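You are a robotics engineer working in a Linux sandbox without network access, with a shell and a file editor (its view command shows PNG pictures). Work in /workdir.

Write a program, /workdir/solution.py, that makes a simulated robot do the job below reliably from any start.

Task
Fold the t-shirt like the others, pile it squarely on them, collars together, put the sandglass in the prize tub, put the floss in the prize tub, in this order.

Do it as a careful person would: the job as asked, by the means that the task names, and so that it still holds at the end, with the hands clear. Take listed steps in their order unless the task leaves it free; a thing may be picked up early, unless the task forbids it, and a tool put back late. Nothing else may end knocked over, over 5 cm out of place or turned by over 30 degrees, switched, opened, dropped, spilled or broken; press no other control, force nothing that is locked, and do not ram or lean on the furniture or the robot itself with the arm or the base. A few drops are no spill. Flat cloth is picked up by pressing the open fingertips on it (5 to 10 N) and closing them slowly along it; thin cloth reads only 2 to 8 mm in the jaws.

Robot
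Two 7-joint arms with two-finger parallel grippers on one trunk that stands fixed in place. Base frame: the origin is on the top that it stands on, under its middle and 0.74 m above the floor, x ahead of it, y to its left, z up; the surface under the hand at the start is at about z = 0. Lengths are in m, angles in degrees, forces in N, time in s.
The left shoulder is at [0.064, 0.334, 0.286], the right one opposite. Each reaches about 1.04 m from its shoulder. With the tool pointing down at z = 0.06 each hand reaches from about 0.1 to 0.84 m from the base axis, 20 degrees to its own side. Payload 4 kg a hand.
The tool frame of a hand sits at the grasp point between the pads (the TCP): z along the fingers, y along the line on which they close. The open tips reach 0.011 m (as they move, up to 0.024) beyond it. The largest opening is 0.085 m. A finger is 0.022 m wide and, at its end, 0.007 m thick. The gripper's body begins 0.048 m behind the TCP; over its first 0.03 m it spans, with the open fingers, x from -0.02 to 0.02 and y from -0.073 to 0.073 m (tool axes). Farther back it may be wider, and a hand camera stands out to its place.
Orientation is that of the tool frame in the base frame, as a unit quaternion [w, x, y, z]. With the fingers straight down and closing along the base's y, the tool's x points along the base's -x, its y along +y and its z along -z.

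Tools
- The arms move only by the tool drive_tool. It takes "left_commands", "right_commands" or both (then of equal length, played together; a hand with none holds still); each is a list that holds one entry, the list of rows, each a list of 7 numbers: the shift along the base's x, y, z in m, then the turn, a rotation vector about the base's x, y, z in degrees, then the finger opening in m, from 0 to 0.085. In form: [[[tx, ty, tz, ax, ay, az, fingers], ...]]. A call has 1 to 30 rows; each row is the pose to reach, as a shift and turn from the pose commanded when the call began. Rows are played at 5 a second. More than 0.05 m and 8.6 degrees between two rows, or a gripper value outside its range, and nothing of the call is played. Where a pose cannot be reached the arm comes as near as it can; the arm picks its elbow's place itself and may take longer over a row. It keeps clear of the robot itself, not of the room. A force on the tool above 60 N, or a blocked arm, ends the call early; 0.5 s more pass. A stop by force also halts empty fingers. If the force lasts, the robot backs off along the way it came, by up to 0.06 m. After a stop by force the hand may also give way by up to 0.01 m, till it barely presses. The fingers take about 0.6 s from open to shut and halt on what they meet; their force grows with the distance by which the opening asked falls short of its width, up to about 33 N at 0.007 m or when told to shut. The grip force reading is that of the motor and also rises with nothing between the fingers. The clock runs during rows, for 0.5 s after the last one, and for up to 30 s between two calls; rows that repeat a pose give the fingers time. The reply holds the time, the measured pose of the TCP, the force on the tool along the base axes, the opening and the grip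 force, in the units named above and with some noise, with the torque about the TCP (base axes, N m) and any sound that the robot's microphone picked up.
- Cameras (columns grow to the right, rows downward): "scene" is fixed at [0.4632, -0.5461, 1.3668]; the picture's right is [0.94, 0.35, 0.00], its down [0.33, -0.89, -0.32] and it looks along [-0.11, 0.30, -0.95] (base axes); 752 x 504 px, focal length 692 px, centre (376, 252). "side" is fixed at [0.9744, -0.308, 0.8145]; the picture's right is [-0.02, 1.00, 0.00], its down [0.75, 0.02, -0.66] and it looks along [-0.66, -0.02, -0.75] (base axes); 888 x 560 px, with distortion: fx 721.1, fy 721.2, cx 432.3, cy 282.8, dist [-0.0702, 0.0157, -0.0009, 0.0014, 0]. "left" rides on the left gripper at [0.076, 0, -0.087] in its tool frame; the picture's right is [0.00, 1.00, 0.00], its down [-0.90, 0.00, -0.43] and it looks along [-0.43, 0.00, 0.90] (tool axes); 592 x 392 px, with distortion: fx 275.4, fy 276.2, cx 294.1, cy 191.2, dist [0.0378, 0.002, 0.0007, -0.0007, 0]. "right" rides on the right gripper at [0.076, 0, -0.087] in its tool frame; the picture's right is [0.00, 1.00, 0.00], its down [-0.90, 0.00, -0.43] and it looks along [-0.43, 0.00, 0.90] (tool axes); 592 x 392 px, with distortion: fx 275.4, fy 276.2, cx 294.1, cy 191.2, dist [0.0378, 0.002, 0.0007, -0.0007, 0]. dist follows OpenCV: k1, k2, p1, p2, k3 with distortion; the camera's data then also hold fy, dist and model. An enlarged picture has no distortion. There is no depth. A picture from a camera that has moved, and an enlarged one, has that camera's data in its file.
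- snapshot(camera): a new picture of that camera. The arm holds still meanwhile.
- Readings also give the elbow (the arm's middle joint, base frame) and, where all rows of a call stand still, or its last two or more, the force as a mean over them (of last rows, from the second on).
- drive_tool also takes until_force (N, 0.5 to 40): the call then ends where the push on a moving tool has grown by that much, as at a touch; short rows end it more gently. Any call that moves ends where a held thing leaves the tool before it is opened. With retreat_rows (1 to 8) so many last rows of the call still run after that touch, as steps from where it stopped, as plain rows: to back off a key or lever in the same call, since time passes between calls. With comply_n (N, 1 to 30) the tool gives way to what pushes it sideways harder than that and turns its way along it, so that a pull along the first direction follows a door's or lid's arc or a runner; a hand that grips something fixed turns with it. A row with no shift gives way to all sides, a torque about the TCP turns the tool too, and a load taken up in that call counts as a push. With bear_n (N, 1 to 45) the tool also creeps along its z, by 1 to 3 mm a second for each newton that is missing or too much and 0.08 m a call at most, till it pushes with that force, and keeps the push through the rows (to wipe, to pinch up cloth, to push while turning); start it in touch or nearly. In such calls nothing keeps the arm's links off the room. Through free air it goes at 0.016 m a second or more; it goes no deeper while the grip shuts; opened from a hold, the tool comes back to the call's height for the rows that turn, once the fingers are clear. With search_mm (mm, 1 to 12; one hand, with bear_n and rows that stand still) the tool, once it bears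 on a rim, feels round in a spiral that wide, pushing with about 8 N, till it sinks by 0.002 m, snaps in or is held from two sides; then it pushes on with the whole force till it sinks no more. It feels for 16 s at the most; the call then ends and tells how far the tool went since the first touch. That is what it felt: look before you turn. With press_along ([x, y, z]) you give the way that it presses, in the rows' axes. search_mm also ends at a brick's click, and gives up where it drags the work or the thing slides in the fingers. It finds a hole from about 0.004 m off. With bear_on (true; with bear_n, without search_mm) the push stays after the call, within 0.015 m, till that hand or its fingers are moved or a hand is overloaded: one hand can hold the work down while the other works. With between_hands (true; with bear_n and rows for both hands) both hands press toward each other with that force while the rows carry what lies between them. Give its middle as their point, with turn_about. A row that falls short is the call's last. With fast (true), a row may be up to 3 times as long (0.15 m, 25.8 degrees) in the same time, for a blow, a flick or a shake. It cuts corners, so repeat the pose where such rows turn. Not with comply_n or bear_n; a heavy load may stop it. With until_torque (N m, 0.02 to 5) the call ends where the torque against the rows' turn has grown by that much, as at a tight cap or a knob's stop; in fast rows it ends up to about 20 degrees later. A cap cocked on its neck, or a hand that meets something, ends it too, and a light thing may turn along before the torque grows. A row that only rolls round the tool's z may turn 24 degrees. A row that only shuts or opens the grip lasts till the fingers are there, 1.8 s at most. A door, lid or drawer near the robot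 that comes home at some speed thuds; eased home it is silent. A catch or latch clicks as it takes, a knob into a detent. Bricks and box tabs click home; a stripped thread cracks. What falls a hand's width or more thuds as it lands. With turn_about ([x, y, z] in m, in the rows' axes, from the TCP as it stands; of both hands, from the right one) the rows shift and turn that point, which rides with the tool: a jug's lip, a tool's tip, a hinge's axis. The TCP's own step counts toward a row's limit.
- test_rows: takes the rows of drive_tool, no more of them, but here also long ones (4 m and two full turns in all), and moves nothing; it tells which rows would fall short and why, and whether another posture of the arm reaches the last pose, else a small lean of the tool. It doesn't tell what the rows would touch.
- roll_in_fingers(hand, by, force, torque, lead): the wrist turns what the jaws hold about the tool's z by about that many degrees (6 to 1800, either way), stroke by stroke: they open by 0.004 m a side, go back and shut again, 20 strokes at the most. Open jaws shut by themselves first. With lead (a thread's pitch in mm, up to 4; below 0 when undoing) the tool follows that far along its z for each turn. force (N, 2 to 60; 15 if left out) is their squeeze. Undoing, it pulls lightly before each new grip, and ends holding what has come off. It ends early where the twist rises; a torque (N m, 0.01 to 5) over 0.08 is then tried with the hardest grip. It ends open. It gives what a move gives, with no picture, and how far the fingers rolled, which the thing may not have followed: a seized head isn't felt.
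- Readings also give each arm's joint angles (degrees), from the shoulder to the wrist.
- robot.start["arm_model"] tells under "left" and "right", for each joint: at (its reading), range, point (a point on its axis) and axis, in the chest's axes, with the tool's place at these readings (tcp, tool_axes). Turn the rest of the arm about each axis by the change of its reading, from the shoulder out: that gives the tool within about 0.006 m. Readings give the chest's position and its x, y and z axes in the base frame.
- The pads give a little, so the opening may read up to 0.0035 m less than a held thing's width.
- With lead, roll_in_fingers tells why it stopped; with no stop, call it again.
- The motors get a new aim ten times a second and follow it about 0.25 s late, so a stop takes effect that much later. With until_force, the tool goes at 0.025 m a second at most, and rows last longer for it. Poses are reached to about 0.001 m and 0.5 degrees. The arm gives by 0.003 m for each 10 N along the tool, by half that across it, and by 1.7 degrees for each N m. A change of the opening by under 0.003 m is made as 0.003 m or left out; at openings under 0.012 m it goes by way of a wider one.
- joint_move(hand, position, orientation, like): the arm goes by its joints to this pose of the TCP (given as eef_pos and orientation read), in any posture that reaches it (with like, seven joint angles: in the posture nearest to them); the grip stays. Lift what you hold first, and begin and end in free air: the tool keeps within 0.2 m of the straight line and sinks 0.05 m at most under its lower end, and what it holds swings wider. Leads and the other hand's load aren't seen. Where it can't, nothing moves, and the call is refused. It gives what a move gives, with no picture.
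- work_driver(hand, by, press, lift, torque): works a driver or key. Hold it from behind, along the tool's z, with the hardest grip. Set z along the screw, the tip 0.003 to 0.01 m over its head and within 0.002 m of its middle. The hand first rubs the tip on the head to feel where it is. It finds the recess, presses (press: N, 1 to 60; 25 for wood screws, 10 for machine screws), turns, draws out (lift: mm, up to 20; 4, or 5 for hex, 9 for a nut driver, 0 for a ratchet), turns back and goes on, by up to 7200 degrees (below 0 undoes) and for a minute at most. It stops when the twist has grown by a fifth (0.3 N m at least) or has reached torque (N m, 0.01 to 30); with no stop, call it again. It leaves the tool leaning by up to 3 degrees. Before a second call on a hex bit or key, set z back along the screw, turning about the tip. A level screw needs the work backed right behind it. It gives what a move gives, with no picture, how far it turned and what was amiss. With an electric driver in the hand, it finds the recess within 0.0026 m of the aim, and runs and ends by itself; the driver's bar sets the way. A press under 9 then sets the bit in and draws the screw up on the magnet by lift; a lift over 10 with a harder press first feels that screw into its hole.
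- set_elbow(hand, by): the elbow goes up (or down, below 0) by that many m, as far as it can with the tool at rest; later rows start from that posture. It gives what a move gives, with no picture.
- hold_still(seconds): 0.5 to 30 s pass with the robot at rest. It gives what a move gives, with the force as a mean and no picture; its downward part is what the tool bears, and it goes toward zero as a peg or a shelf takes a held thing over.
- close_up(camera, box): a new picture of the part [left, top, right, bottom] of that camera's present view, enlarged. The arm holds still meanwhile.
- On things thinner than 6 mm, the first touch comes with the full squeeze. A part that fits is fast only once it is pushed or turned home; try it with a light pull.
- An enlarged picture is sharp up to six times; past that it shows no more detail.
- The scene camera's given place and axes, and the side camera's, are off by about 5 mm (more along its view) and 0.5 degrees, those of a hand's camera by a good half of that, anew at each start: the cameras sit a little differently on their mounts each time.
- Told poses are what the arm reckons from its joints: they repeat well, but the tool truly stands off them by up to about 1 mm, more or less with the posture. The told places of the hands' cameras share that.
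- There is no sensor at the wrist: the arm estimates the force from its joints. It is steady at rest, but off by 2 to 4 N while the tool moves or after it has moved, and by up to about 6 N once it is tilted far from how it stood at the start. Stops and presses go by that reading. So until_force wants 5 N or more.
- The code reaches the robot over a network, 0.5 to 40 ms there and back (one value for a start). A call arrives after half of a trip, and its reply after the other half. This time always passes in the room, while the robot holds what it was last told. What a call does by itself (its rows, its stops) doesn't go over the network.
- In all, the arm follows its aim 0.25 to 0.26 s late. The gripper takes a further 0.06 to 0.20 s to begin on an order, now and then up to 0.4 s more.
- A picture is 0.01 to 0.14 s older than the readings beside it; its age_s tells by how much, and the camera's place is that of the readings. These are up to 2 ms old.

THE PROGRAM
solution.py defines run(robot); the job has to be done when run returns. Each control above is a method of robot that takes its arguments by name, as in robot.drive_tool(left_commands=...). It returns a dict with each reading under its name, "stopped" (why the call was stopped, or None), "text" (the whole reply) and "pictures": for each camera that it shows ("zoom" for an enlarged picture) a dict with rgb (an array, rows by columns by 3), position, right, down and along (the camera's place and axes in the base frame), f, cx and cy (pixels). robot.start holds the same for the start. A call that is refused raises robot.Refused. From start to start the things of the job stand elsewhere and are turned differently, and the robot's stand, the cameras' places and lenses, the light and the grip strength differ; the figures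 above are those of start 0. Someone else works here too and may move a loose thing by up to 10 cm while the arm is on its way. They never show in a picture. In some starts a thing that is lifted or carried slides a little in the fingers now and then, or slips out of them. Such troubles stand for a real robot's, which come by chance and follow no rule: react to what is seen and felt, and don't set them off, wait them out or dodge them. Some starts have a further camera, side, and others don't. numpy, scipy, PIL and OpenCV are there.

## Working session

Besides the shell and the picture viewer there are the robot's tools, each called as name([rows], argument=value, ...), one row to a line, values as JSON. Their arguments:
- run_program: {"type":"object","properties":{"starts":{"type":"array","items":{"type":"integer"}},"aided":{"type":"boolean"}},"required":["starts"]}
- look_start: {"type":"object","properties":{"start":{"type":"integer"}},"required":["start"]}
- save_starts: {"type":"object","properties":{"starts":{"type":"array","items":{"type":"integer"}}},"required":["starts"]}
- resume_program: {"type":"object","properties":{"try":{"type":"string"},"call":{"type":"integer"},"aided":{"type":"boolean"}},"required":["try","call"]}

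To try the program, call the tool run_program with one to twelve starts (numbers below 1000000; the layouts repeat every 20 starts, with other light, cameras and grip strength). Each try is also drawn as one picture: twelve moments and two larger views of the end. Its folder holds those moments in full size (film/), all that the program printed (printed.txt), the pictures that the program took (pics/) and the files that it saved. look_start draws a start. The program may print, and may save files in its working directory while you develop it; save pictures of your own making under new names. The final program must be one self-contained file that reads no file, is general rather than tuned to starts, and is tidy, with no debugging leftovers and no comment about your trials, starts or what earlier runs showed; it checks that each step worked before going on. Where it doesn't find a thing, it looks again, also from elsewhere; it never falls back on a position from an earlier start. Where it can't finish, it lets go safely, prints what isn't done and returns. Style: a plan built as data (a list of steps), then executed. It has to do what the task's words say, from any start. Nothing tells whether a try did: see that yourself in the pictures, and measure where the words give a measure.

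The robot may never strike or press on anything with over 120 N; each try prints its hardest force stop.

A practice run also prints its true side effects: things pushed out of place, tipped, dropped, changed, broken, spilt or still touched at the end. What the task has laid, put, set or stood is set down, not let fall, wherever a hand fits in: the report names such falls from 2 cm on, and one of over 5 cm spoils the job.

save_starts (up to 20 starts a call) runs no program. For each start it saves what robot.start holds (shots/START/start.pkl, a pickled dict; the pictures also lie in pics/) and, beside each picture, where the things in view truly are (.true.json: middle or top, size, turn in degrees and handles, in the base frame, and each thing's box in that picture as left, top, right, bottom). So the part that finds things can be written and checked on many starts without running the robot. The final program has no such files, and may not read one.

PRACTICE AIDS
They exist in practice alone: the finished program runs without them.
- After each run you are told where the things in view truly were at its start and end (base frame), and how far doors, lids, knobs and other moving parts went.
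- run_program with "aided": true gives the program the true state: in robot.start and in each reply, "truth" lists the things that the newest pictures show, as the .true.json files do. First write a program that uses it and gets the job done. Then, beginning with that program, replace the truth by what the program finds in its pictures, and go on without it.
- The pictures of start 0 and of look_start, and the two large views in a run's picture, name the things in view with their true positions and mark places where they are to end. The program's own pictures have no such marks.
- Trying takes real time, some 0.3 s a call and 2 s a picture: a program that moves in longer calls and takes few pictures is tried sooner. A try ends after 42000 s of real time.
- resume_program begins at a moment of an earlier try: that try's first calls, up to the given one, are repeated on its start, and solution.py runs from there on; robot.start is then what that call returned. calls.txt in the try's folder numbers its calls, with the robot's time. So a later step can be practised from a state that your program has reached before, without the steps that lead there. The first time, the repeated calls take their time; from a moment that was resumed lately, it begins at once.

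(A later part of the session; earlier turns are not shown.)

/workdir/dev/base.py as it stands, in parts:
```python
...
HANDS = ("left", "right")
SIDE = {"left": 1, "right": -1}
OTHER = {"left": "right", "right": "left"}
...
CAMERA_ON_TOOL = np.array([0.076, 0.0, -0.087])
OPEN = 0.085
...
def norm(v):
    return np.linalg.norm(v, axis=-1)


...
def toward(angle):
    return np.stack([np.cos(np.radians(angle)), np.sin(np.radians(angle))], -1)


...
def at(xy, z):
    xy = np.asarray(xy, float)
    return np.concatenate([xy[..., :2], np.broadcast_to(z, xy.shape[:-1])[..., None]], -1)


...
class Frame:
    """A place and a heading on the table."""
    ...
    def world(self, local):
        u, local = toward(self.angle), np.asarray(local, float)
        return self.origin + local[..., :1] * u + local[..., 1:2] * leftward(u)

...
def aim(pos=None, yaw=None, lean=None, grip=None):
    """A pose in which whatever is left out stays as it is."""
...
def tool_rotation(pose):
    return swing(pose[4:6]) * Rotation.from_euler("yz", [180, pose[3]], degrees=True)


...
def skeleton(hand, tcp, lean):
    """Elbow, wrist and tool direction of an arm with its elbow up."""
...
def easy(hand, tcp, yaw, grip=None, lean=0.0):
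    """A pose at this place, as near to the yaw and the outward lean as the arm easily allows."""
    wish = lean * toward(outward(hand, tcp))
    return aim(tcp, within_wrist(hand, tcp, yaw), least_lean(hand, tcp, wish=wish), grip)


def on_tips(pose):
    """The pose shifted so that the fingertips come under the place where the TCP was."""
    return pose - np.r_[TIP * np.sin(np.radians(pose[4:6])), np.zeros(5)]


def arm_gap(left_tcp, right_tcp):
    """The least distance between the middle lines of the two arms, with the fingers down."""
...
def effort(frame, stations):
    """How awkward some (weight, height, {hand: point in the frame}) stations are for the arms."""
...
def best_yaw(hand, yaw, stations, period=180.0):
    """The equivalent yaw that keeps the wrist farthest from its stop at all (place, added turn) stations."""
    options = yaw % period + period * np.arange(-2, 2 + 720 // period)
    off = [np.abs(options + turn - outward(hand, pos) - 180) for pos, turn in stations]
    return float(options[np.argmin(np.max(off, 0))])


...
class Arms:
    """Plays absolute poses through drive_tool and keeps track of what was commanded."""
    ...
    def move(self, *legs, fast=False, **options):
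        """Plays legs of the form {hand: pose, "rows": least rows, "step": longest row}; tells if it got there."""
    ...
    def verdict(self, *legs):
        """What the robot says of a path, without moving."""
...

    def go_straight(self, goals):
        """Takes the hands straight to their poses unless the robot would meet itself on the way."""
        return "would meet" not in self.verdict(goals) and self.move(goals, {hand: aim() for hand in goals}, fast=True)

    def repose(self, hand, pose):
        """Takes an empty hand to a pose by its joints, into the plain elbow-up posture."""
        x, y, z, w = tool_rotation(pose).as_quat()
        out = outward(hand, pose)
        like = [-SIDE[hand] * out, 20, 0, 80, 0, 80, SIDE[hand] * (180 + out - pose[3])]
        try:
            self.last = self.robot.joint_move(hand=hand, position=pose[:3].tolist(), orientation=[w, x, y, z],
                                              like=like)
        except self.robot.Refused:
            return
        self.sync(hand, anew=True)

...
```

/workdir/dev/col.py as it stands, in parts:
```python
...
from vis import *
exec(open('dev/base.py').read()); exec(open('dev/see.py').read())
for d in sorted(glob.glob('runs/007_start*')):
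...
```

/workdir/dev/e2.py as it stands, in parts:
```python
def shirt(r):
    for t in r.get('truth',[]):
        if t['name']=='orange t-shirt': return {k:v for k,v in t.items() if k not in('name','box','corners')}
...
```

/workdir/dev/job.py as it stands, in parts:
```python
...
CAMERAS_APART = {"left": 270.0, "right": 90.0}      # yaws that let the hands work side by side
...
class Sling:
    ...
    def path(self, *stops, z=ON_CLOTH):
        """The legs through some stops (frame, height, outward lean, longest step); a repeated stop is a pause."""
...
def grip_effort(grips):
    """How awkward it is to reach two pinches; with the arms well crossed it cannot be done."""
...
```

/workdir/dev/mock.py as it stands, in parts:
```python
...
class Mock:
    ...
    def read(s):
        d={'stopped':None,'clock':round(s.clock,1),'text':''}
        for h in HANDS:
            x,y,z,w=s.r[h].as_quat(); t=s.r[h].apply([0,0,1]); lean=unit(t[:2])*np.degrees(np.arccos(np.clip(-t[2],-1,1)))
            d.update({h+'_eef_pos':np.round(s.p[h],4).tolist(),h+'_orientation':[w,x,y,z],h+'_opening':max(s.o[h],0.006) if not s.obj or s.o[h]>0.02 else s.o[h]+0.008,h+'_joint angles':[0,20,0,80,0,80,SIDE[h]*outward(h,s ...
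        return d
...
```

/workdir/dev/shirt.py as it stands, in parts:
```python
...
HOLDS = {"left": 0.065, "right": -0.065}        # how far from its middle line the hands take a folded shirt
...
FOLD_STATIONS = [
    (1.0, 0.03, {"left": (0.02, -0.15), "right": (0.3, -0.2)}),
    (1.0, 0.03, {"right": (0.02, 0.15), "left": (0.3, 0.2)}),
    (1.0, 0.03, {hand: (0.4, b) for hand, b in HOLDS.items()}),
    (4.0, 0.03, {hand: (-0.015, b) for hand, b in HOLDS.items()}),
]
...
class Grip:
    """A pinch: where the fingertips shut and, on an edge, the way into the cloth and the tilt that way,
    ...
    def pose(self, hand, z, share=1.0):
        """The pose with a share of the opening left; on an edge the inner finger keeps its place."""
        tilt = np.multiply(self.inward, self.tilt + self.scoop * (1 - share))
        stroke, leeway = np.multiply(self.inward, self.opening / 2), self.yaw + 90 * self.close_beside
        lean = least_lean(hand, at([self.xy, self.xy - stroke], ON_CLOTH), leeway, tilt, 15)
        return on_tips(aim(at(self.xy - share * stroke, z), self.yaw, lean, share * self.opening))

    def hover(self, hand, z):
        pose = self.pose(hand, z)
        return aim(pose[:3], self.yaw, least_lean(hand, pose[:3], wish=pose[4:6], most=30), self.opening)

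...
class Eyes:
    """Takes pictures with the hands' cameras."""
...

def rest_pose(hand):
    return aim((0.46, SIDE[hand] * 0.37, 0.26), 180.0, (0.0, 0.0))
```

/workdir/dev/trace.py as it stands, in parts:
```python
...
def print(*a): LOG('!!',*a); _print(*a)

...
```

View /workdir/v/m.png

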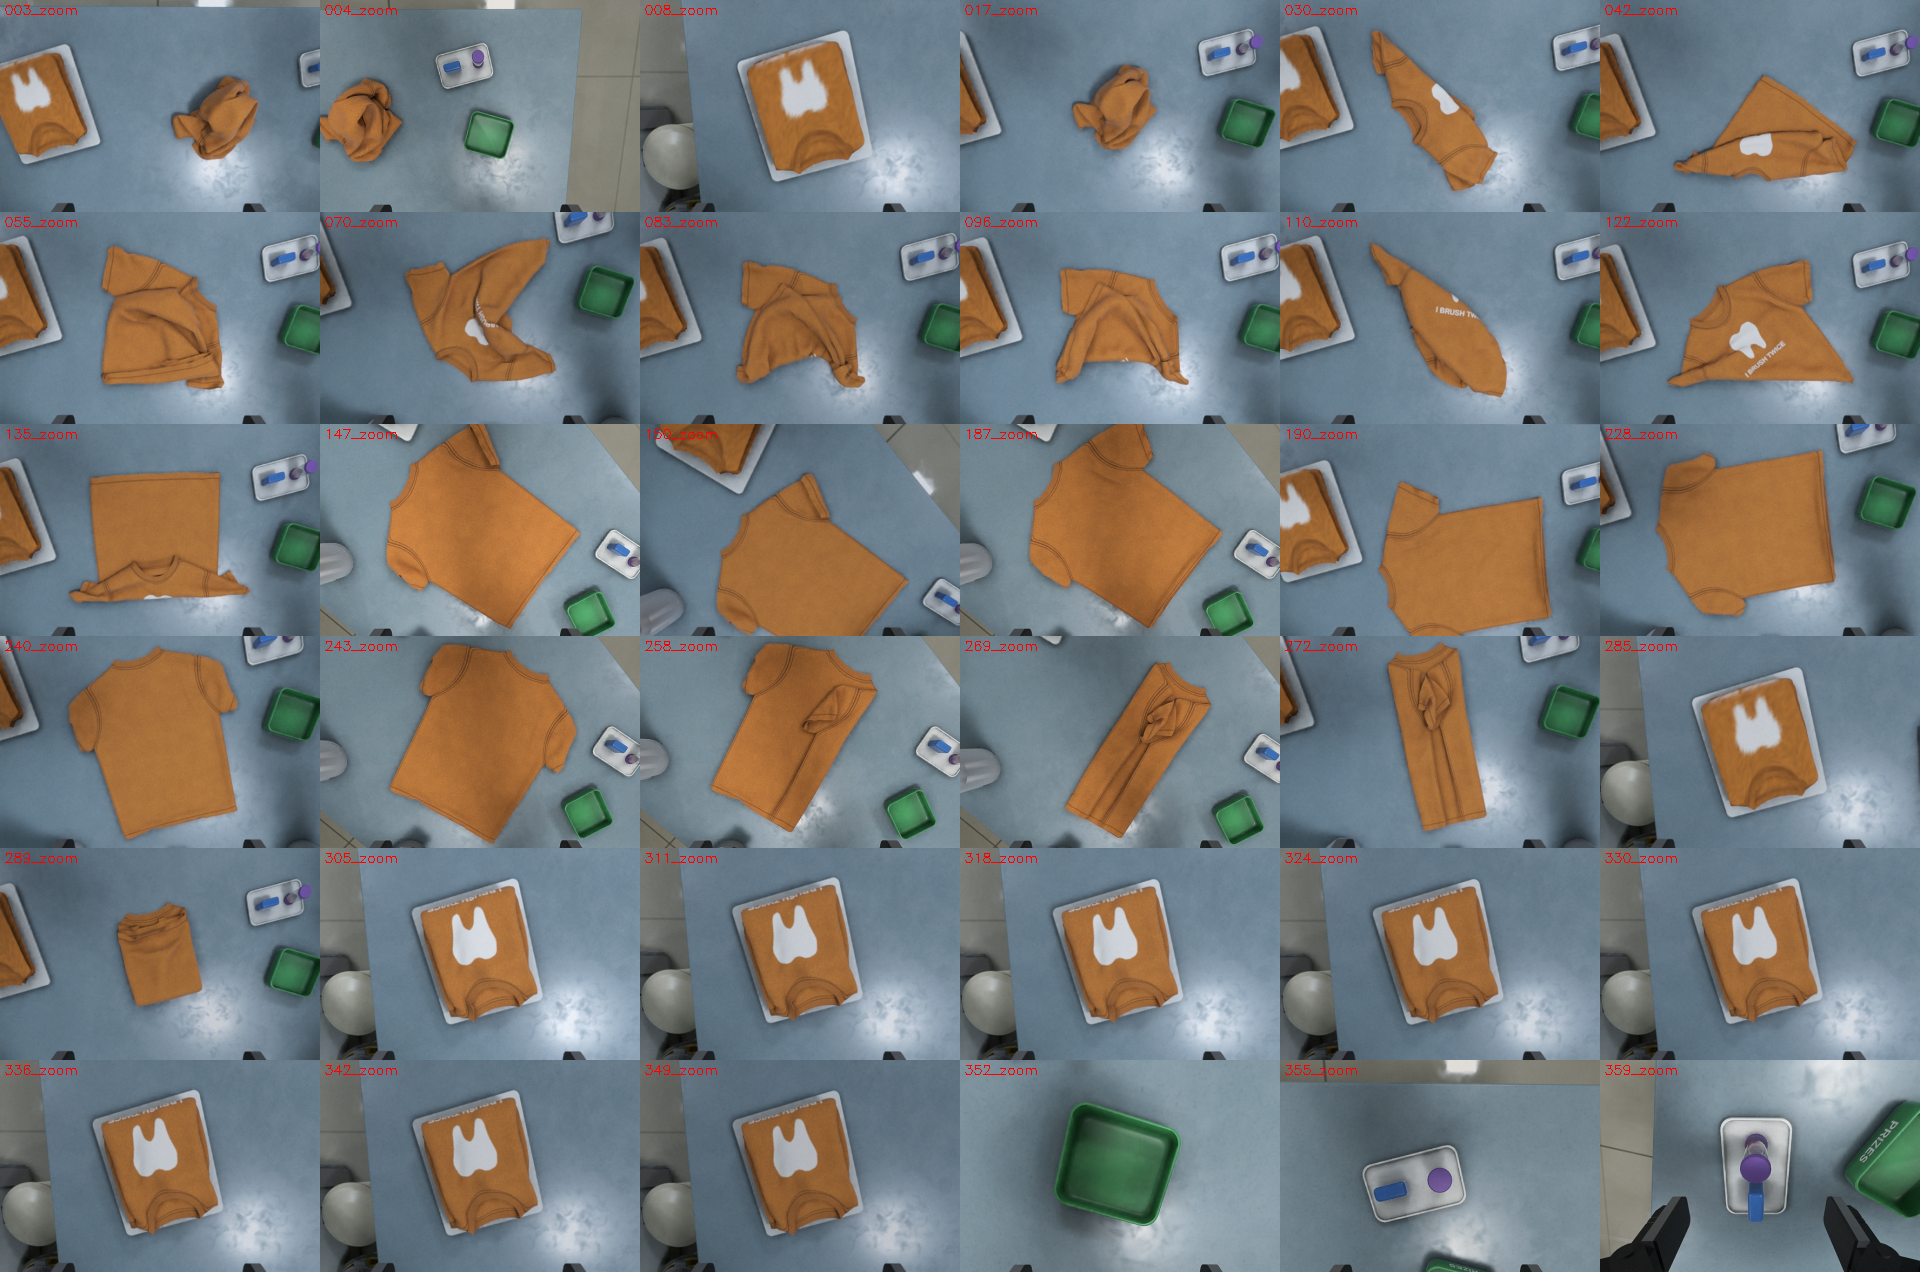

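```bash
cd /workdir; cat > solution.py <<'EOF'
def run(robot):
    print(robot.start["stopped"]); print(robot.start["text"])
EOF
```

```text
(no output)
```

resume_program(try="056_start317", call=61)

```text
start 317: the program ran to its end; ended at 113 s after 0 calls; force stops 0; side effects: ps shirt is still touched; picture: runs/057_start317/film.png
truly, at the start (base frame, m): orange t-shirt middle [0.47, 0.067, 0.035], its own corners (two of the hem, then the upper outer ends) [[0.463, 0.023, 0.001], [0.443, 0.073, 0.002], [0.461, 0.183, 0.001], [0.528, 0.027, 0.001]], the middle of its top edge [0.471, 0.097, 0.056], 18% lying open; sandglass middle [0.609, -0.221, 0.041], turned 104.0 degrees; prize tub top [0.435, -0.248, 0.006], turned 74.0 degrees; floss middle [0.594, -0.161, 0.027], turned 104.0 degrees; prize tub middle [0.435, -0.248, 0.019], turned 74.0 degrees; white gift tray middle [0.601, -0.188, 0.006], turned 104.0 degrees
truly, at the end (base frame, m): orange t-shirt middle [0.388, 0.025, 0.013], its own corners (two of the hem, then the upper outer ends) [[0.41, 0.082, 0.002], [0.547, -0.099, 0.001], [0.484, 0.221, 0.009], [0.238, -0.144, 0.01]], the middle of its top edge [0.252, 0.109, 0.002], 53% lying open; sandglass middle [0.609, -0.221, 0.041], turned 104.0 degrees; prize tub top [0.435, -0.248, 0.006], turned 74.0 degrees; floss middle [0.594, -0.161, 0.027], turned 104.0 degrees; white gift tray middle [0.601, -0.188, 0.006], turned 104.0 degrees; prize tub middle [0.435, -0.248, 0.019], turned 74.0 degrees; lab mailer left inner wall middle [0.24, -0.391, -0.188], turned to 0.0 degrees (shut 90.0, open 0.0)
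truly, parts that move: locker six door turns from 0 (shut) to 88 (open) degrees: 0 at the start, 0 to 0 on the way, 0 at the end; lab mailer left inner wall turns from 90 (shut) to 0 (open) degrees: 0 at the start, 0 to 0 on the way, 0 at the end
None
clock: 112.7
left_eef_pos: [0.5454, -0.0831, 0.0271]
left_orientation: [0.0, 0.97, -0.243, -0.001]
left_ft_force: [-2.3, -0.9, 6.9]
left_ft_torque: [-0.23, -0.23, 0.13]
left_opening: 0.0041
left_finger_force: 9.4
left_joint angles: [33.6, 61.6, -15.8, 59.3, 15.7, 61.0, -20.9]
left_elbow: [0.371, 0.13, 0.488]
right_eef_pos: [0.2497, -0.1267, 0.0268]
right_orientation: [0.0, 0.882, 0.472, -0.002]
right_ft_force: [-0.2, 1.7, 7.1]
right_ft_torque: [-0.45, -0.02, 0.06]
right_opening: 0.0041
right_finger_force: 8.4
right_joint angles: [47.8, 31.4, 1.6, 137.6, -4.9, 11.2, 14.6]
right_elbow: [0.211, -0.1712, 0.6451]
left joints allow a turn about the tool's z of: [220.0, -190.0]
right joints allow a turn about the tool's z of: [260.0, -240.0]
chest position: [-0.0001, 0.0, 0.2859]
chest axes: [[1.0, 0.0, 0.0002], [0.0, 1.0, 0.0], [-0.0002, 0.0, 1.0]]
```

```bash
cd /workdir; cp old/clean_056.py solution.py
```

```text
(no output)
```

```bash
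cd /workdir; for d in runs/056_* runs/044_* runs/040_*; do echo $d $(grep joint_move $d/calls.txt | awk '{print $1"@"$2}') / $(tail -1 $d/calls.txt); done; cat > solution.py <<'EOF'
def run(robot):
    print(robot.start["stopped"]); print(robot.start["text"])
EOF
```

```text
runs/056_start302 / 201 279.4 s drive_tool
runs/056_start304 / 214 316.1 s drive_tool
runs/056_start305 127@208.8 / 223 322.2 s drive_tool
runs/056_start307 3@7.1 10@14.9 217@323.0 / 223 328.4 s set_elbow
runs/056_start308 / 274 409.4 s drive_tool
runs/056_start310 79@145.1 / 220 319.7 s drive_tool
runs/056_start311 / 227 343.0 s drive_tool
runs/056_start314 / 235 328.9 s drive_tool
runs/056_start315 3@9.7 / 210 309.7 s set_elbow
runs/056_start316 223@357.8 / 229 362.9 s set_elbow
runs/056_start317 218@377.4 262@449.9 / 351 547.6 s drive_tool
runs/056_start318 79@142.0 80@144.3 229@336.3 / 234 338.7 s drive_tool
runs/044_start280 76@136.3 / 186 305.1 s drive_tool
runs/044_start282 / 192 294.4 s drive_tool
runs/044_start283 / 214 313.6 s drive_tool
runs/044_start284 60@112.7 / 178 288.4 s drive_tool
runs/044_start287 324@520.5 / 330 526.3 s set_elbow
runs/044_start289 / 171 244.5 s drive_tool
runs/044_start290 103@197.0 / 202 332.2 s drive_tool
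runs/044_start293 / 193 322.9 s drive_tool
runs/044_start296 165@272.7 / 171 278.3 s set_elbow
runs/044_start297 3@7.2 42@75.0 135@255.8 137@263.3 / 380 664.4 s drive_tool
runs/044_start299 84@155.3 / 222 360.8 s set_elbow
runs/044_start301 / 165 247.2 s drive_tool
runs/040_start261 3@7.2 / 186 305.9 s drive_tool
runs/040_start265 / 250 393.8 s drive_tool
runs/040_start266 76@138.5 77@141.6 157@269.8 / 187 299.5 s drive_tool
runs/040_start268 / 326 508.2 s drive_tool
runs/040_start270 81@164.7 96@190.4 113@206.3 / 214 344.6 s drive_tool
runs/040_start271 / 192 330.0 s drive_tool
runs/040_start272 114@202.6 / 192 324.5 s drive_tool
runs/040_start274 / 184 297.4 s drive_tool
runs/040_start275 3@7.5 / 163 246.9 s drive_tool
runs/040_start276 122@209.2 170@265.6 / 176 270.4 s set_elbow
runs/040_start278 3@7.6 110@202.1 111@204.4 219@361.4 / 224 364.1 s drive_tool
runs/040_start279 53@98.9 64@130.3 / 377 638.5 s drive_tool
```

resume_program(try="056_start317", call=217)

```text
start 317: the program ran to its end; ended at 373 s after 0 calls; force stops 1, the hardest at 60 N; side effects: none; picture: runs/058_start317/film.png
truly, at the start (base frame, m): orange t-shirt middle [0.47, 0.067, 0.035], its own corners (two of the hem, then the upper outer ends) [[0.463, 0.023, 0.001], [0.443, 0.073, 0.002], [0.461, 0.183, 0.001], [0.528, 0.027, 0.001]], the middle of its top edge [0.471, 0.097, 0.056], 18% lying open; sandglass middle [0.609, -0.221, 0.041], turned 104.0 degrees; prize tub top [0.435, -0.248, 0.006], turned 74.0 degrees; floss middle [0.594, -0.161, 0.027], turned 104.0 degrees; prize tub middle [0.435, -0.248, 0.019], turned 74.0 degrees; white gift tray middle [0.601, -0.188, 0.006], turned 104.0 degrees
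truly, at the end (base frame, m): orange t-shirt middle [0.363, 0.105, 0.006], its own corners (two of the hem, then the upper outer ends) [[0.159, -0.004, 0.012], [0.112, 0.167, 0.008], [0.409, 0.266, 0.001], [0.463, 0.069, 0.022]], the middle of its top edge [0.565, 0.125, 0.002], 73% lying open; sandglass middle [0.609, -0.221, 0.041], turned 104.0 degrees; prize tub top [0.435, -0.248, 0.006], turned 74.0 degrees; floss middle [0.594, -0.161, 0.027], turned 104.0 degrees; prize tub middle [0.435, -0.248, 0.019], turned 74.0 degrees
truly, parts that move: lab mailer left inner wall turns from 90 (shut) to 0 (open) degrees: 0 at the start, 0 to 0 on the way, 0 at the end
stopped in row 3 (left hand): the force on the tool passed its limit at 60 N (the readings are from after the stop) (hand on the other arm); the commanded pose is now the measured one
clock: 373.4
left_eef_pos: [0.2763, 0.1461, 0.2013]
left_orientation: [-0.004, 0.998, 0.066, 0.016]
left_ft_force: [-0.7, 0.1, 1.9]
left_ft_torque: [-0.3, 0.13, -0.08]
left_opening: 0.0235
left_finger_force: 0.0
left_joint angles: [51.4, 4.1, 10.1, 124.3, 1.2, 50.7, -49.6]
left_elbow: [0.084, 0.309, 0.705]
right_eef_pos: [0.3904, 0.088, 0.3028]
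right_orientation: [-0.02, 0.976, 0.215, 0.038]
right_ft_force: [0.5, 0.8, -0.5]
right_ft_torque: [-0.03, 0.0, 0.11]
right_opening: 0.0853
right_finger_force: 0.1
right_joint angles: [49.4, 28.0, -4.7, 70.7, 3.5, 76.6, -29.3]
right_elbow: [0.192, -0.1842, 0.6581]
left joints allow a turn about the tool's z of: [220.0, -130.0]
right joints allow a turn about the tool's z of: [160.0, -100.0]
chest position: [-0.0001, 0.0, 0.2859]
chest axes: [[1.0, 0.0, 0.0], [0.0, 1.0, 0.0], [0.0, 0.0, 1.0]]
stops so far: 1, the hardest at 60 N
stopped in row 3 (left hand): the force on the tool passed its limit at 60 N (the readings are from after the stop) (hand on the other arm); the commanded pose is now the measured one
```

```bash
cd /workdir; cp old/clean_056.py solution.py
```

```text
(no output)
```

```bash
cd /workdir; diff solution.py old/clean_056.py && echo same; ls runs/058_start317/film; cat runs/056_start317/pics/258_zoom.json; echo; cat runs/056_start317/pics/243_zoom.json
```

```text
same
00_105s.png
01_119s.png
02_134s.png
03_151s.png
04_173s.png
05_196s.png
06_220s.png
07_248s.png
08_281s.png
09_314s.png
10_351s.png
11_373s.png
{"position": [0.3434, 0.0793, 0.6233], "right": [0.7106, -0.7036, 0.0028], "down": [-0.6844, -0.6903, 0.2345], "along": [-0.1631, -0.1686, -0.9721], "f": 441.6, "cx": 295.7, "cy": 312.4, "age_s": 0.025}
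{"position": [0.3515, 0.0837, 0.6263], "right": [0.7064, -0.7078, 0.0079], "down": [-0.6875, -0.6834, 0.2456], "along": [-0.1684, -0.1789, -0.9693], "f": 441.6, "cx": 295.7, "cy": 312.4, "age_s": 0.037}
```

View /workdir/runs/058_start317/film.png

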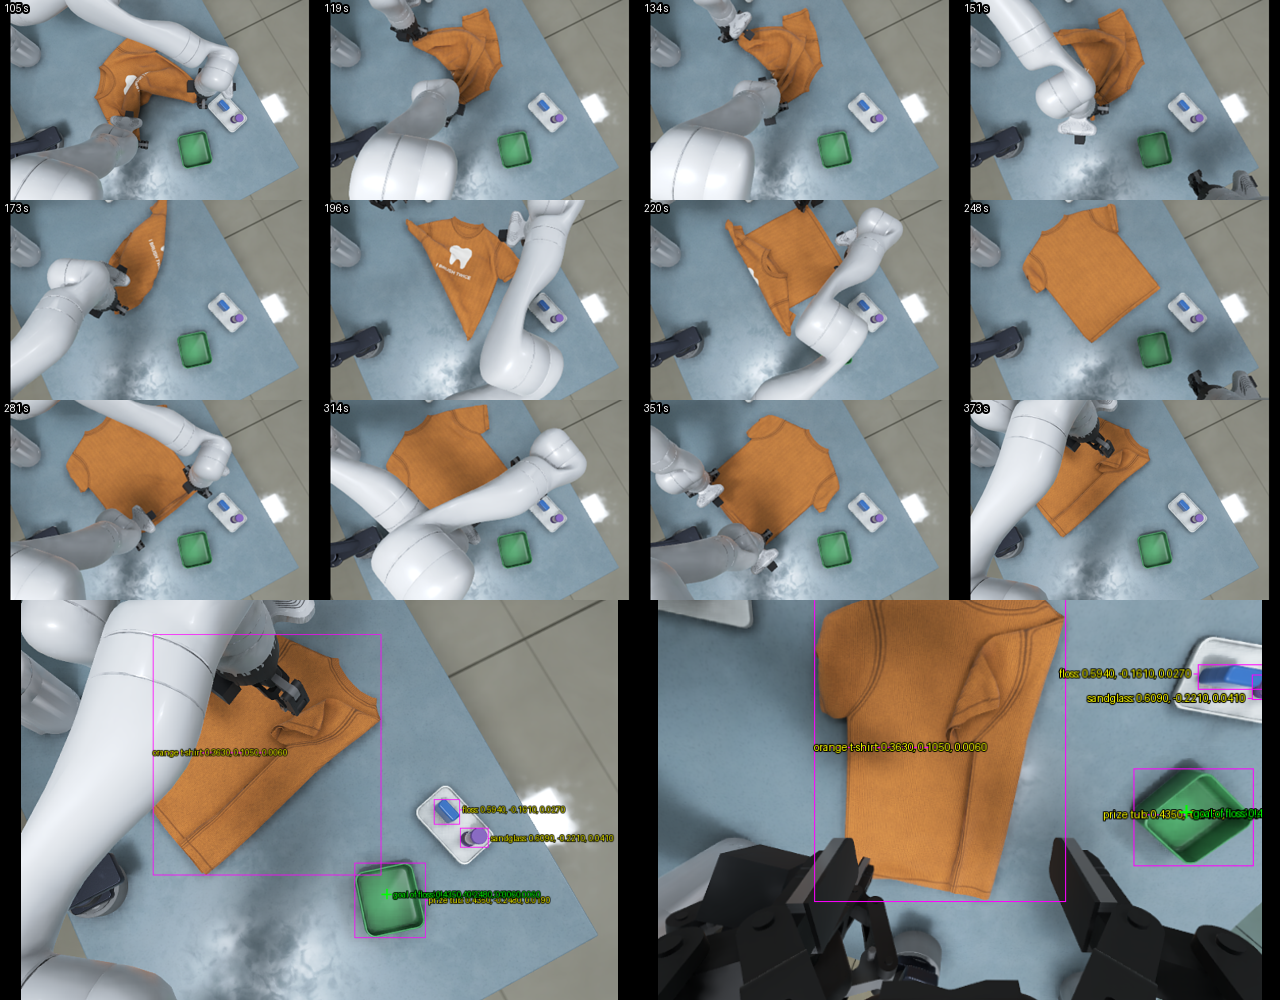

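```bash
cd /workdir; mkdir -p old/dev_056 && cp dev/*.py old/dev_056/; python3 - <<'EOF'
p='dev/base.py'; s=open(p).read()
old=s[s.index('    def go_straight'):s.index('    def repose')]
new='''    def berth(self, legs):
        """About how near the arms and their cameras come to each other on a path."""
        tracks = self.tracks([*legs, dict.fromkeys(HANDS, aim())], fast=False)
        parts = [np.zeros(3), CAMERA_ON_TOOL * (1, 0, 0)]
        left, right = (np.array([p[:3] + tool_rotation(p).apply(parts) for p in tracks[hand]]) for hand in HANDS)
        return arm_gap(left[:, None], right[:, :, None]).min()

    def go_straight(self, goals):
        """Takes the hands straight to their poses, one after the other if that keeps them better apart,
        unless the robot would meet itself on the way."""
        singly = [{hand: pose} for hand, pose in goals.items()]
        legs = max([goals], singly, singly[::-1], key=lambda way: min(self.berth(way), 0.17) - 0.01 * len(way))
        return "would meet" not in self.verdict(*legs) and self.move(*legs, {hand: aim() for hand in goals}, fast=True)

'''
s=s.replace(old,new); open(p,'w').write(s)
EOF
cat dev/base.py dev/see.py dev/shirt.py dev/job.py dev/plan.py > /tmp/cand.py
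cat > dev/gaps.py <<'EOF'
import sys,time,numpy as np,collections
sys.path.insert(0,'/tmp')
from cand import *
rng=np.random.default_rng(0)
A=Arms.__new__(Arms)
def spheres(hand,p):
    R=tool_rotation(p); w=0.02+p[6]*0.45
    pts=[((0,s*p[6]/2,0.005),.012) for s in(1,-1)]+[((0,s*w,-.055),.022) for s in(1,-1)]+[((0,0,z),.045) for z in(-.11,-.15,-.19,-.23,-.27)]+[((.076,y,-.105),.025) for y in(-.03,0,.03)]
    P=p[:3]+R.apply([q for q,_ in pts]); r=[x for _,x in pts]
    e,wr,_=skeleton(hand,p[:3],p[4:6])
    return np.vstack([P,np.linspace(wr,e,6)]),np.array(r+[.05]*6)
def clear(legs):
    tr=A.tracks([*legs,dict.fromkeys(HANDS,aim())],False); m=9
    for l,r in zip(tr['left'],tr['right']):
        (P,a),(Q,b)=spheres('left',l),spheres('right',r); m=min(m,(norm(P[:,None]-Q)-a[:,None]-b).min())
    return m
res=collections.defaultdict(list); T=[]
def trial(name,start,goals):
    A.pose={h:np.where(np.isnan(p),0.024,p) for h,p in start.items()}
    got=[]
    A.verdict=lambda *l:''; A.move=lambda *l,**k: got.extend(l) or True
    t=time.time(); A.go_straight(goals); T.append(time.time()-t)
    res[name].append((clear([goals]),clear(got),len(got)>2))
def view(xy,h=0.63,hands=HANDS):
    hand,p=Eyes.view(hands,np.clip(xy,(0.28,-.55),(.6,.55)),h,(180,135,225,90,270)); p[6]=OPEN
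    return {hand:p,OTHER[hand]:rest_pose(OTHER[hand])}
def poses(F,pts,yaws,z=0.16,g=0.03):
    return {h:easy(h,at(F.world(pts[h]),z),F.angle+yaws[h],g) for h in HANDS}
for k in range(60):
    F=Frame(np.array([rng.uniform(.13,.25),rng.uniform(-.12,.12)]),rng.uniform(-25,25))
    if effort(F,FOLD_STATIONS)>0.12: continue
    V=view(F.world((.22,0))); Y=dict.fromkeys(HANDS,180)
    for side in(-1,1):
        near,far=HANDS if side<0 else HANDS[::-1]
        trial('to side',V,poses(F,{near:(.02,side*.15),far:(.31,side*.22)},Y))
        trial('from side',poses(F,{near:(.02,0),far:(.31,-side*.06)},Y),V)
    trial('to half',V,poses(F,{h:(.01,b) for h,b in HOLDS.items()},CAMERAS_APART))
    P=Frame(np.array([rng.uniform(.41,.58),rng.uniform(.3,.52)]),rng.uniform(-30,32))
    trial('from half',poses(F,{h:(.42,b) for h,b in HOLDS.items()},CAMERAS_APART),view(P.origin,.5,['left']))
    trial('swap',view(P.origin,.5,['left']),view(F.world((.32,0))))
    trial('to packet',view(F.world((.32,0))),poses(F,{h:(.4,b) for h,b in HOLDS.items()},CAMERAS_APART,g=.08))
    trial('from pile',poses(P,{h:(-.1,b) for h,b in HOLDS.items()},CAMERAS_APART,.21),view(P.origin,.52,['left']))
n=0
while n<150:
    c=np.array([rng.uniform(.3,.5),rng.uniform(-.12,.15)]); a=rng.uniform(0,360); d=rng.uniform(70,180)
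    g={h:Grip(c+rng.uniform(.18,.27)*toward(a+s*d/2),a+s*d/2) for h,s in SIDE.items()}
    if min(x.xy[0] for x in g.values())<.12 or grip_effort(g)>0.07: continue
    n+=1
    G={h:replace(x,yaw=best_yaw(h,x.yaw,[(x.xy,0)])).hover(h,.16) for h,x in g.items()}
    trial('to lay',view(c),G); trial('from lay',G,view(c)); trial('rest to lay',{h:rest_pose(h) for h in HANDS},G)
for k,v in res.items():
    v=np.array(v); print('%-12s n %3d together min %.3f p10 %.3f <1cm %2d | chosen min %.3f p10 %.3f <1cm %2d | singly %.2f worse %d'%(k,len(v),v[:,0].min(),np.percentile(v[:,0],10),(v[:,0]<.01).sum(),v[:,1].min(),np.percentile(v[:,1],10),(v[:,1]<.01).sum(),v[:,2].mean(),((v[:,1]<v[:,0]-.005)&(v[:,1]<.04)).sum()))
print('time',np.mean(T))
EOF
python3 dev/gaps.py
```

```text
to side      n  88 together min 0.024 p10 0.038 <1cm  0 | chosen min 0.024 p10 0.039 <1cm  0 | singly 0.01 worse 0
from side    n  88 together min -0.041 p10 0.006 <1cm 12 | chosen min -0.013 p10 0.019 <1cm  5 | singly 0.51 worse 0
to half      n  44 together min 0.025 p10 0.030 <1cm  0 | chosen min 0.025 p10 0.030 <1cm  0 | singly 0.00 worse 0
from half    n  44 together min 0.058 p10 0.065 <1cm  0 | chosen min 0.058 p10 0.066 <1cm  0 | singly 0.07 worse 0
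swap         n  44 together min 0.242 p10 0.257 <1cm  0 | chosen min 0.242 p10 0.257 <1cm  0 | singly 0.00 worse 0
to packet    n  44 together min 0.030 p10 0.030 <1cm  0 | chosen min 0.030 p10 0.030 <1cm  0 | singly 0.00 worse 0
from pile    n  44 together min 0.080 p10 0.093 <1cm  0 | chosen min 0.081 p10 0.097 <1cm  0 | singly 0.02 worse 0
to lay       n 150 together min 0.019 p10 0.097 <1cm  0 | chosen min 0.019 p10 0.097 <1cm  0 | singly 0.01 worse 0
from lay     n 150 together min 0.002 p10 0.082 <1cm  2 | chosen min 0.002 p10 0.091 <1cm  2 | singly 0.03 worse 0
rest to lay  n 150 together min 0.038 p10 0.111 <1cm  0 | chosen min 0.038 p10 0.111 <1cm  0 | singly 0.00 worse 0
time 0.0037608284758619665
```

```bash
cd /workdir; python3 - <<'EOF'
p='dev/base.py'; s=open(p).read()
old=s[s.index('    def go_straight'):s.index('    def repose')]
new='''    def go_to(self, goals):
        """Takes the hands to their poses unless the robot would meet itself; they go one after the other,
        or by way of their rest poses, where that keeps them better apart."""
        singly = [{hand: pose} for hand, pose in goals.items()]
        ways = [goals], singly, singly[::-1], [{hand: rest_pose(hand) for hand in goals}, goals]
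        legs = max(ways, key=lambda way: min(self.berth(way), 0.17) - 0.01 * len(way))
        return "would meet" not in self.verdict(*legs) and self.move(*legs, {hand: aim() for hand in goals}, fast=True)

'''
s=s.replace(old,new).replace('go_straight','go_to')
rp='''def rest_pose(hand):
    return aim((0.46, SIDE[hand] * 0.37, 0.26), 180.0, (0.0, 0.0))


'''
s=s.replace('def on_tips(pose):',rp+'def on_tips(pose):',1); open(p,'w').write(s)
import glob
for p in ('dev/see.py','dev/shirt.py','dev/job.py'):
    t=open(p).read()
    if 'def rest_pose' in t:
        i=t.index('def rest_pose'); print(p,repr(t[i-40:i+160]))
        t=t.replace('\n\n'+rp.rstrip('\n')+'\n','',1); open(p,'w').write(t)
EOF
sed -i 's/go_straight/go_to/' dev/gaps.py; grep -n go_straight dev/{base,see,shirt,job,plan,trace,mock}.py
cat dev/base.py dev/see.py dev/shirt.py dev/job.py dev/plan.py > /tmp/cand.py; diff old/clean_056.py /tmp/cand.py; python3 dev/gaps.py
```

```text
dev/shirt.py 'self.picture(hand) for hand in HANDS]\n\n\ndef rest_pose(hand):\n    return aim((0.46, SIDE[hand] * 0.37, 0.26), 180.0, (0.0, 0.0))\n\n'
170a171,174
> def rest_pose(hand):
>     return aim((0.46, SIDE[hand] * 0.37, 0.26), 180.0, (0.0, 0.0))
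> 
> 
294,296c298,311
<     def go_straight(self, goals):
<         """Takes the hands straight to their poses unless the robot would meet itself on the way."""
<         return "would meet" not in self.verdict(goals) and self.move(goals, {hand: aim() for hand in goals}, fast=True)
---
>     def berth(self, legs):
>         """About how near the arms and their cameras come to each other on a path."""
>         tracks = self.tracks([*legs, dict.fromkeys(HANDS, aim())], fast=False)
>         parts = [np.zeros(3), CAMERA_ON_TOOL * (1, 0, 0)]
>         left, right = (np.array([p[:3] + tool_rotation(p).apply(parts) for p in tracks[hand]]) for hand in HANDS)
>         return arm_gap(left[:, None], right[:, :, None]).min()
> 
>     def go_to(self, goals):
>         """Takes the hands to their poses unless the robot would meet itself; they go one after the other,
>         or by way of their rest poses, where that keeps them better apart."""
>         singly = [{hand: pose} for hand, pose in goals.items()]
>         ways = [goals], singly, singly[::-1], [{hand: rest_pose(hand) for hand in goals}, goals]
>         legs = max(ways, key=lambda way: min(self.berth(way), 0.17) - 0.01 * len(way))
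>         return "would meet" not in self.verdict(*legs) and self.move(*legs, {hand: aim() for hand in goals}, fast=True)
319c334
<         arrived = self.go_straight(goals)
---
>         arrived = self.go_to(goals)
326c341
<         arrived = arrived or self.go_straight(goals)
---
>         arrived = arrived or self.go_to(goals)
726,729d740
< 
< 
< def rest_pose(hand):
<     return aim((0.46, SIDE[hand] * 0.37, 0.26), 180.0, (0.0, 0.0))
to side      n  88 together min 0.024 p10 0.038 <1cm  0 | chosen min 0.024 p10 0.039 <1cm  0 | singly 0.01 worse 0
from side    n  88 together min -0.041 p10 0.006 <1cm 12 | chosen min -0.010 p10 0.022 <1cm  3 | singly 0.76 worse 0
to half      n  44 together min 0.025 p10 0.030 <1cm  0 | chosen min 0.025 p10 0.030 <1cm  0 | singly 0.00 worse 0
from half    n  44 together min 0.058 p10 0.065 <1cm  0 | chosen min 0.064 p10 0.067 <1cm  0 | singly 0.11 worse 0
swap         n  44 together min 0.242 p10 0.257 <1cm  0 | chosen min 0.242 p10 0.257 <1cm  0 | singly 0.00 worse 0
to packet    n  44 together min 0.030 p10 0.030 <1cm  0 | chosen min 0.030 p10 0.030 <1cm  0 | singly 0.00 worse 0
from pile    n  44 together min 0.080 p10 0.093 <1cm  0 | chosen min 0.081 p10 0.097 <1cm  0 | singly 0.02 worse 0
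to lay       n 150 together min 0.019 p10 0.097 <1cm  0 | chosen min 0.019 p10 0.097 <1cm  0 | singly 0.01 worse 0
from lay     n 150 together min 0.002 p10 0.082 <1cm  2 | chosen min 0.026 p10 0.111 <1cm  0 | singly 0.08 worse 0
rest to lay  n 150 together min 0.038 p10 0.111 <1cm  0 | chosen min 0.038 p10 0.111 <1cm  0 | singly 0.00 worse 0
time 0.005472397973351445
```

```bash
cd /workdir; python3 - <<'EOF'
s=open('dev/gaps.py').read()
s=s.replace("    res[name].append(","""    if clear(got)<0.02:
        singly=[{h:p} for h,p in goals.items()]; R={h:rest_pose(h) for h in goals}
        ways=[[goals],singly,singly[::-1],[R,goals]]+[[{h:R[h]},goals] for h in goals]
        print(name,{h:np.round(A.pose[h][:4],2).tolist() for h in goals},'->',{h:np.round(goals[h][:4],2).tolist() for h in goals})
        print('    ',[(round(float(clear(w)),3),round(float(A.berth(w)),3)) for w in ways])
    res[name].append(""")
exec(s)
EOF
```

```text
from side {'right': [0.24, -0.07, 0.16, 157.6], 'left': [0.49, -0.24, 0.16, 157.6]} -> {'right': [0.37, -0.15, 0.53, 180.0], 'left': [0.46, 0.37, 0.26, 180.0]}
     [(0.016, 0.079), (-0.062, 0.05), (0.024, 0.083), (0.02, 0.092), (-0.034, 0.061), (0.024, 0.083)]
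from side {'right': [0.41, 0.2, 0.16, 201.36], 'left': [0.16, 0.04, 0.16, 201.36]} -> {'right': [0.31, 0.07, 0.53, 225.0], 'left': [0.46, 0.37, 0.26, 180.0]}
     [(-0.033, 0.038), (-0.01, 0.111), (-0.059, 0.051), (0.046, 0.106), (0.061, 0.122), (-0.059, 0.051)]
from side {'left': [0.42, -0.2, 0.16, 158.14], 'right': [0.17, -0.03, 0.16, 158.14]} -> {'left': [0.32, -0.07, 0.53, 135.0], 'right': [0.46, -0.37, 0.26, 180.0]}
     [(-0.031, 0.039), (-0.009, 0.107), (-0.057, 0.05), (0.043, 0.104), (0.056, 0.117), (-0.057, 0.05)]
from side {'left': [0.25, 0.01, 0.16, 204.43], 'right': [0.48, 0.18, 0.16, 204.43]} -> {'left': [0.37, 0.09, 0.53, 180.0], 'right': [0.46, -0.37, 0.26, 180.0]}
     [(-0.003, 0.065), (-0.049, 0.033), (0.012, 0.083), (0.013, 0.087), (-0.026, 0.053), (0.012, 0.083)]
from side {'left': [0.47, -0.07, 0.16, 158.26], 'right': [0.23, 0.09, 0.16, 158.26]} -> {'left': [0.36, 0.02, 0.53, 180.0], 'right': [0.46, -0.37, 0.26, 180.0]}
     [(-0.02, 0.07), (0.006, 0.097), (0.001, 0.064), (0.029, 0.096), (0.041, 0.105), (0.001, 0.064)]
from side {'left': [0.5, -0.07, 0.16, 161.95], 'right': [0.24, 0.08, 0.16, 161.95]} -> {'left': [0.37, 0.02, 0.53, 180.0], 'right': [0.46, -0.37, 0.26, 180.0]}
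     [(-0.005, 0.083), (0.017, 0.1), (0.014, 0.075), (0.033, 0.1), (0.04, 0.107), (0.014, 0.075)]
from side {'left': [0.25, -0.01, 0.16, 203.98], 'right': [0.49, 0.16, 0.16, 203.98]} -> {'left': [0.38, 0.07, 0.53, 180.0], 'right': [0.46, -0.37, 0.26, 180.0]}
     [(-0.005, 0.063), (-0.044, 0.028), (0.012, 0.084), (0.013, 0.083), (-0.016, 0.056), (0.012, 0.084)]
to lay {'left': [0.38, 0.03, 0.53, 180.0], 'right': [0.46, -0.37, 0.26, 180.0]} -> {'left': [0.53, -0.15, 0.16, 116.77], 'right': [0.29, -0.11, 0.16, 221.84]}
     [(0.019, 0.075), (0.033, 0.079), (0.051, 0.071), (0.051, 0.079), (0.051, 0.079), (0.019, 0.075)]
to side      n  88 together min 0.024 p10 0.038 <1cm  0 | chosen min 0.024 p10 0.039 <1cm  0 | singly 0.01 worse 0
from side    n  88 together min -0.041 p10 0.006 <1cm 12 | chosen min -0.010 p10 0.022 <1cm  3 | singly 0.76 worse 0
to half      n  44 together min 0.025 p10 0.030 <1cm  0 | chosen min 0.025 p10 0.030 <1cm  0 | singly 0.00 worse 0
from half    n  44 together min 0.058 p10 0.065 <1cm  0 | chosen min 0.064 p10 0.067 <1cm  0 | singly 0.11 worse 0
swap         n  44 together min 0.242 p10 0.257 <1cm  0 | chosen min 0.242 p10 0.257 <1cm  0 | singly 0.00 worse 0
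to packet    n  44 together min 0.030 p10 0.030 <1cm  0 | chosen min 0.030 p10 0.030 <1cm  0 | singly 0.00 worse 0
from pile    n  44 together min 0.080 p10 0.093 <1cm  0 | chosen min 0.081 p10 0.097 <1cm  0 | singly 0.02 worse 0
to lay       n 150 together min 0.019 p10 0.097 <1cm  0 | chosen min 0.019 p10 0.097 <1cm  0 | singly 0.01 worse 0
from lay     n 150 together min 0.002 p10 0.082 <1cm  2 | chosen min 0.026 p10 0.111 <1cm  0 | singly 0.08 worse 0
rest to lay  n 150 together min 0.038 p10 0.111 <1cm  0 | chosen min 0.038 p10 0.111 <1cm  0 | singly 0.00 worse 0
time 0.005625411128321438
```

```bash
cd /workdir; python3 - <<'EOF'
p='dev/base.py'; s=open(p).read()
old=s[s.index('    def go_to'):s.index('    def repose')]
new='''    def go_to(self, goals):
        """Takes the hands straight to their poses unless the robot would meet itself on the way;
        where they would pass closely, one of them first makes way."""
        ways = [[goals]] + [[{hand: rest_pose(hand, x)}, goals] for hand in goals for x in (0.46, 0.6)]
        legs = max(ways, key=lambda way: min(self.berth(way), 0.17) - 0.005 * len(way))
        return "would meet" not in self.verdict(*legs) and self.move(*legs, {hand: aim() for hand in goals}, fast=True)

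'''
s=s.replace(old,new).replace('''def rest_pose(hand):
    return aim((0.46, SIDE''','''def rest_pose(hand, x=0.46):
    return aim((x, SIDE''')
open(p,'w').write(s)
EOF
cat dev/base.py dev/see.py dev/shirt.py dev/job.py dev/plan.py > /tmp/cand.py
python3 - <<'EOF'
s=open('dev/gaps.py').read().replace('range(60)','range(200)')
s=s.replace("    res[name].append(","""    if clear(got)<0.018:
        print(name,{h:np.round(A.pose[h][:4],2).tolist() for h in goals},'->',{h:np.round(goals[h][:4],2).tolist() for h in goals},round(clear(got),3),'start',round(clear([]),3))
    res[name].append(""")
exec(s)
EOF
```

```text
from side {'left': [0.25, 0.01, 0.16, 204.43], 'right': [0.48, 0.18, 0.16, 204.43]} -> {'left': [0.37, 0.09, 0.53, 180.0], 'right': [0.46, -0.37, 0.26, 180.0]} 0.012 start -0.011
from side {'left': [0.25, -0.01, 0.16, 203.98], 'right': [0.49, 0.16, 0.16, 203.98]} -> {'left': [0.38, 0.07, 0.53, 180.0], 'right': [0.46, -0.37, 0.26, 180.0]} 0.012 start -0.009
from side {'left': [0.24, 0.02, 0.16, 203.91], 'right': [0.48, 0.2, 0.16, 203.91]} -> {'left': [0.36, 0.11, 0.53, 180.0], 'right': [0.46, -0.37, 0.26, 180.0]} 0.016 start -0.007
to half {'left': [0.46, 0.37, 0.26, 180.0], 'right': [0.31, 0.06, 0.53, 225.0]} -> {'left': [0.13, 0.11, 0.16, 273.01], 'right': [0.17, -0.02, 0.16, 104.96]} 0.014 start 0.162
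to lay {'left': [0.46, 0.37, 0.26, 180.0], 'right': [0.34, -0.05, 0.53, 180.0]} -> {'left': [0.17, 0.05, 0.16, 155.96], 'right': [0.44, 0.15, 0.16, 258.92]} 0.008 start 0.283
to lay {'left': [0.46, 0.37, 0.26, 180.0], 'right': [0.35, -0.03, 0.53, 180.0]} -> {'left': [0.21, 0.05, 0.16, 156.81], 'right': [0.49, 0.15, 0.16, 245.01]} 0.018 start 0.261
to side      n 278 together min 0.024 p10 0.041 <1cm  0 | chosen min 0.024 p10 0.043 <1cm  0 | singly 0.01 worse 0
from side    n 278 together min -0.041 p10 0.012 <1cm 26 | chosen min 0.012 p10 0.036 <1cm  0 | singly 0.94 worse 0
to half      n 139 together min 0.014 p10 0.030 <1cm  0 | chosen min 0.014 p10 0.030 <1cm  0 | singly 0.00 worse 0
from half    n 139 together min 0.052 p10 0.060 <1cm  0 | chosen min 0.055 p10 0.064 <1cm  0 | singly 0.17 worse 0
swap         n 139 together min 0.240 p10 0.254 <1cm  0 | chosen min 0.240 p10 0.254 <1cm  0 | singly 0.00 worse 0
to packet    n 139 together min 0.030 p10 0.030 <1cm  0 | chosen min 0.030 p10 0.030 <1cm  0 | singly 0.00 worse 0
from pile    n 139 together min 0.046 p10 0.075 <1cm  0 | chosen min 0.065 p10 0.089 <1cm  0 | singly 0.40 worse 0
to lay       n 150 together min 0.008 p10 0.092 <1cm  1 | chosen min 0.008 p10 0.098 <1cm  1 | singly 0.01 worse 0
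from lay     n 150 together min -0.008 p10 0.087 <1cm  2 | chosen min 0.063 p10 0.098 <1cm  0 | singly 0.12 worse 0
rest to lay  n 150 together min 0.039 p10 0.109 <1cm  0 | chosen min 0.039 p10 0.109 <1cm  0 | singly 0.00 worse 0
time 0.007831286430919541
```

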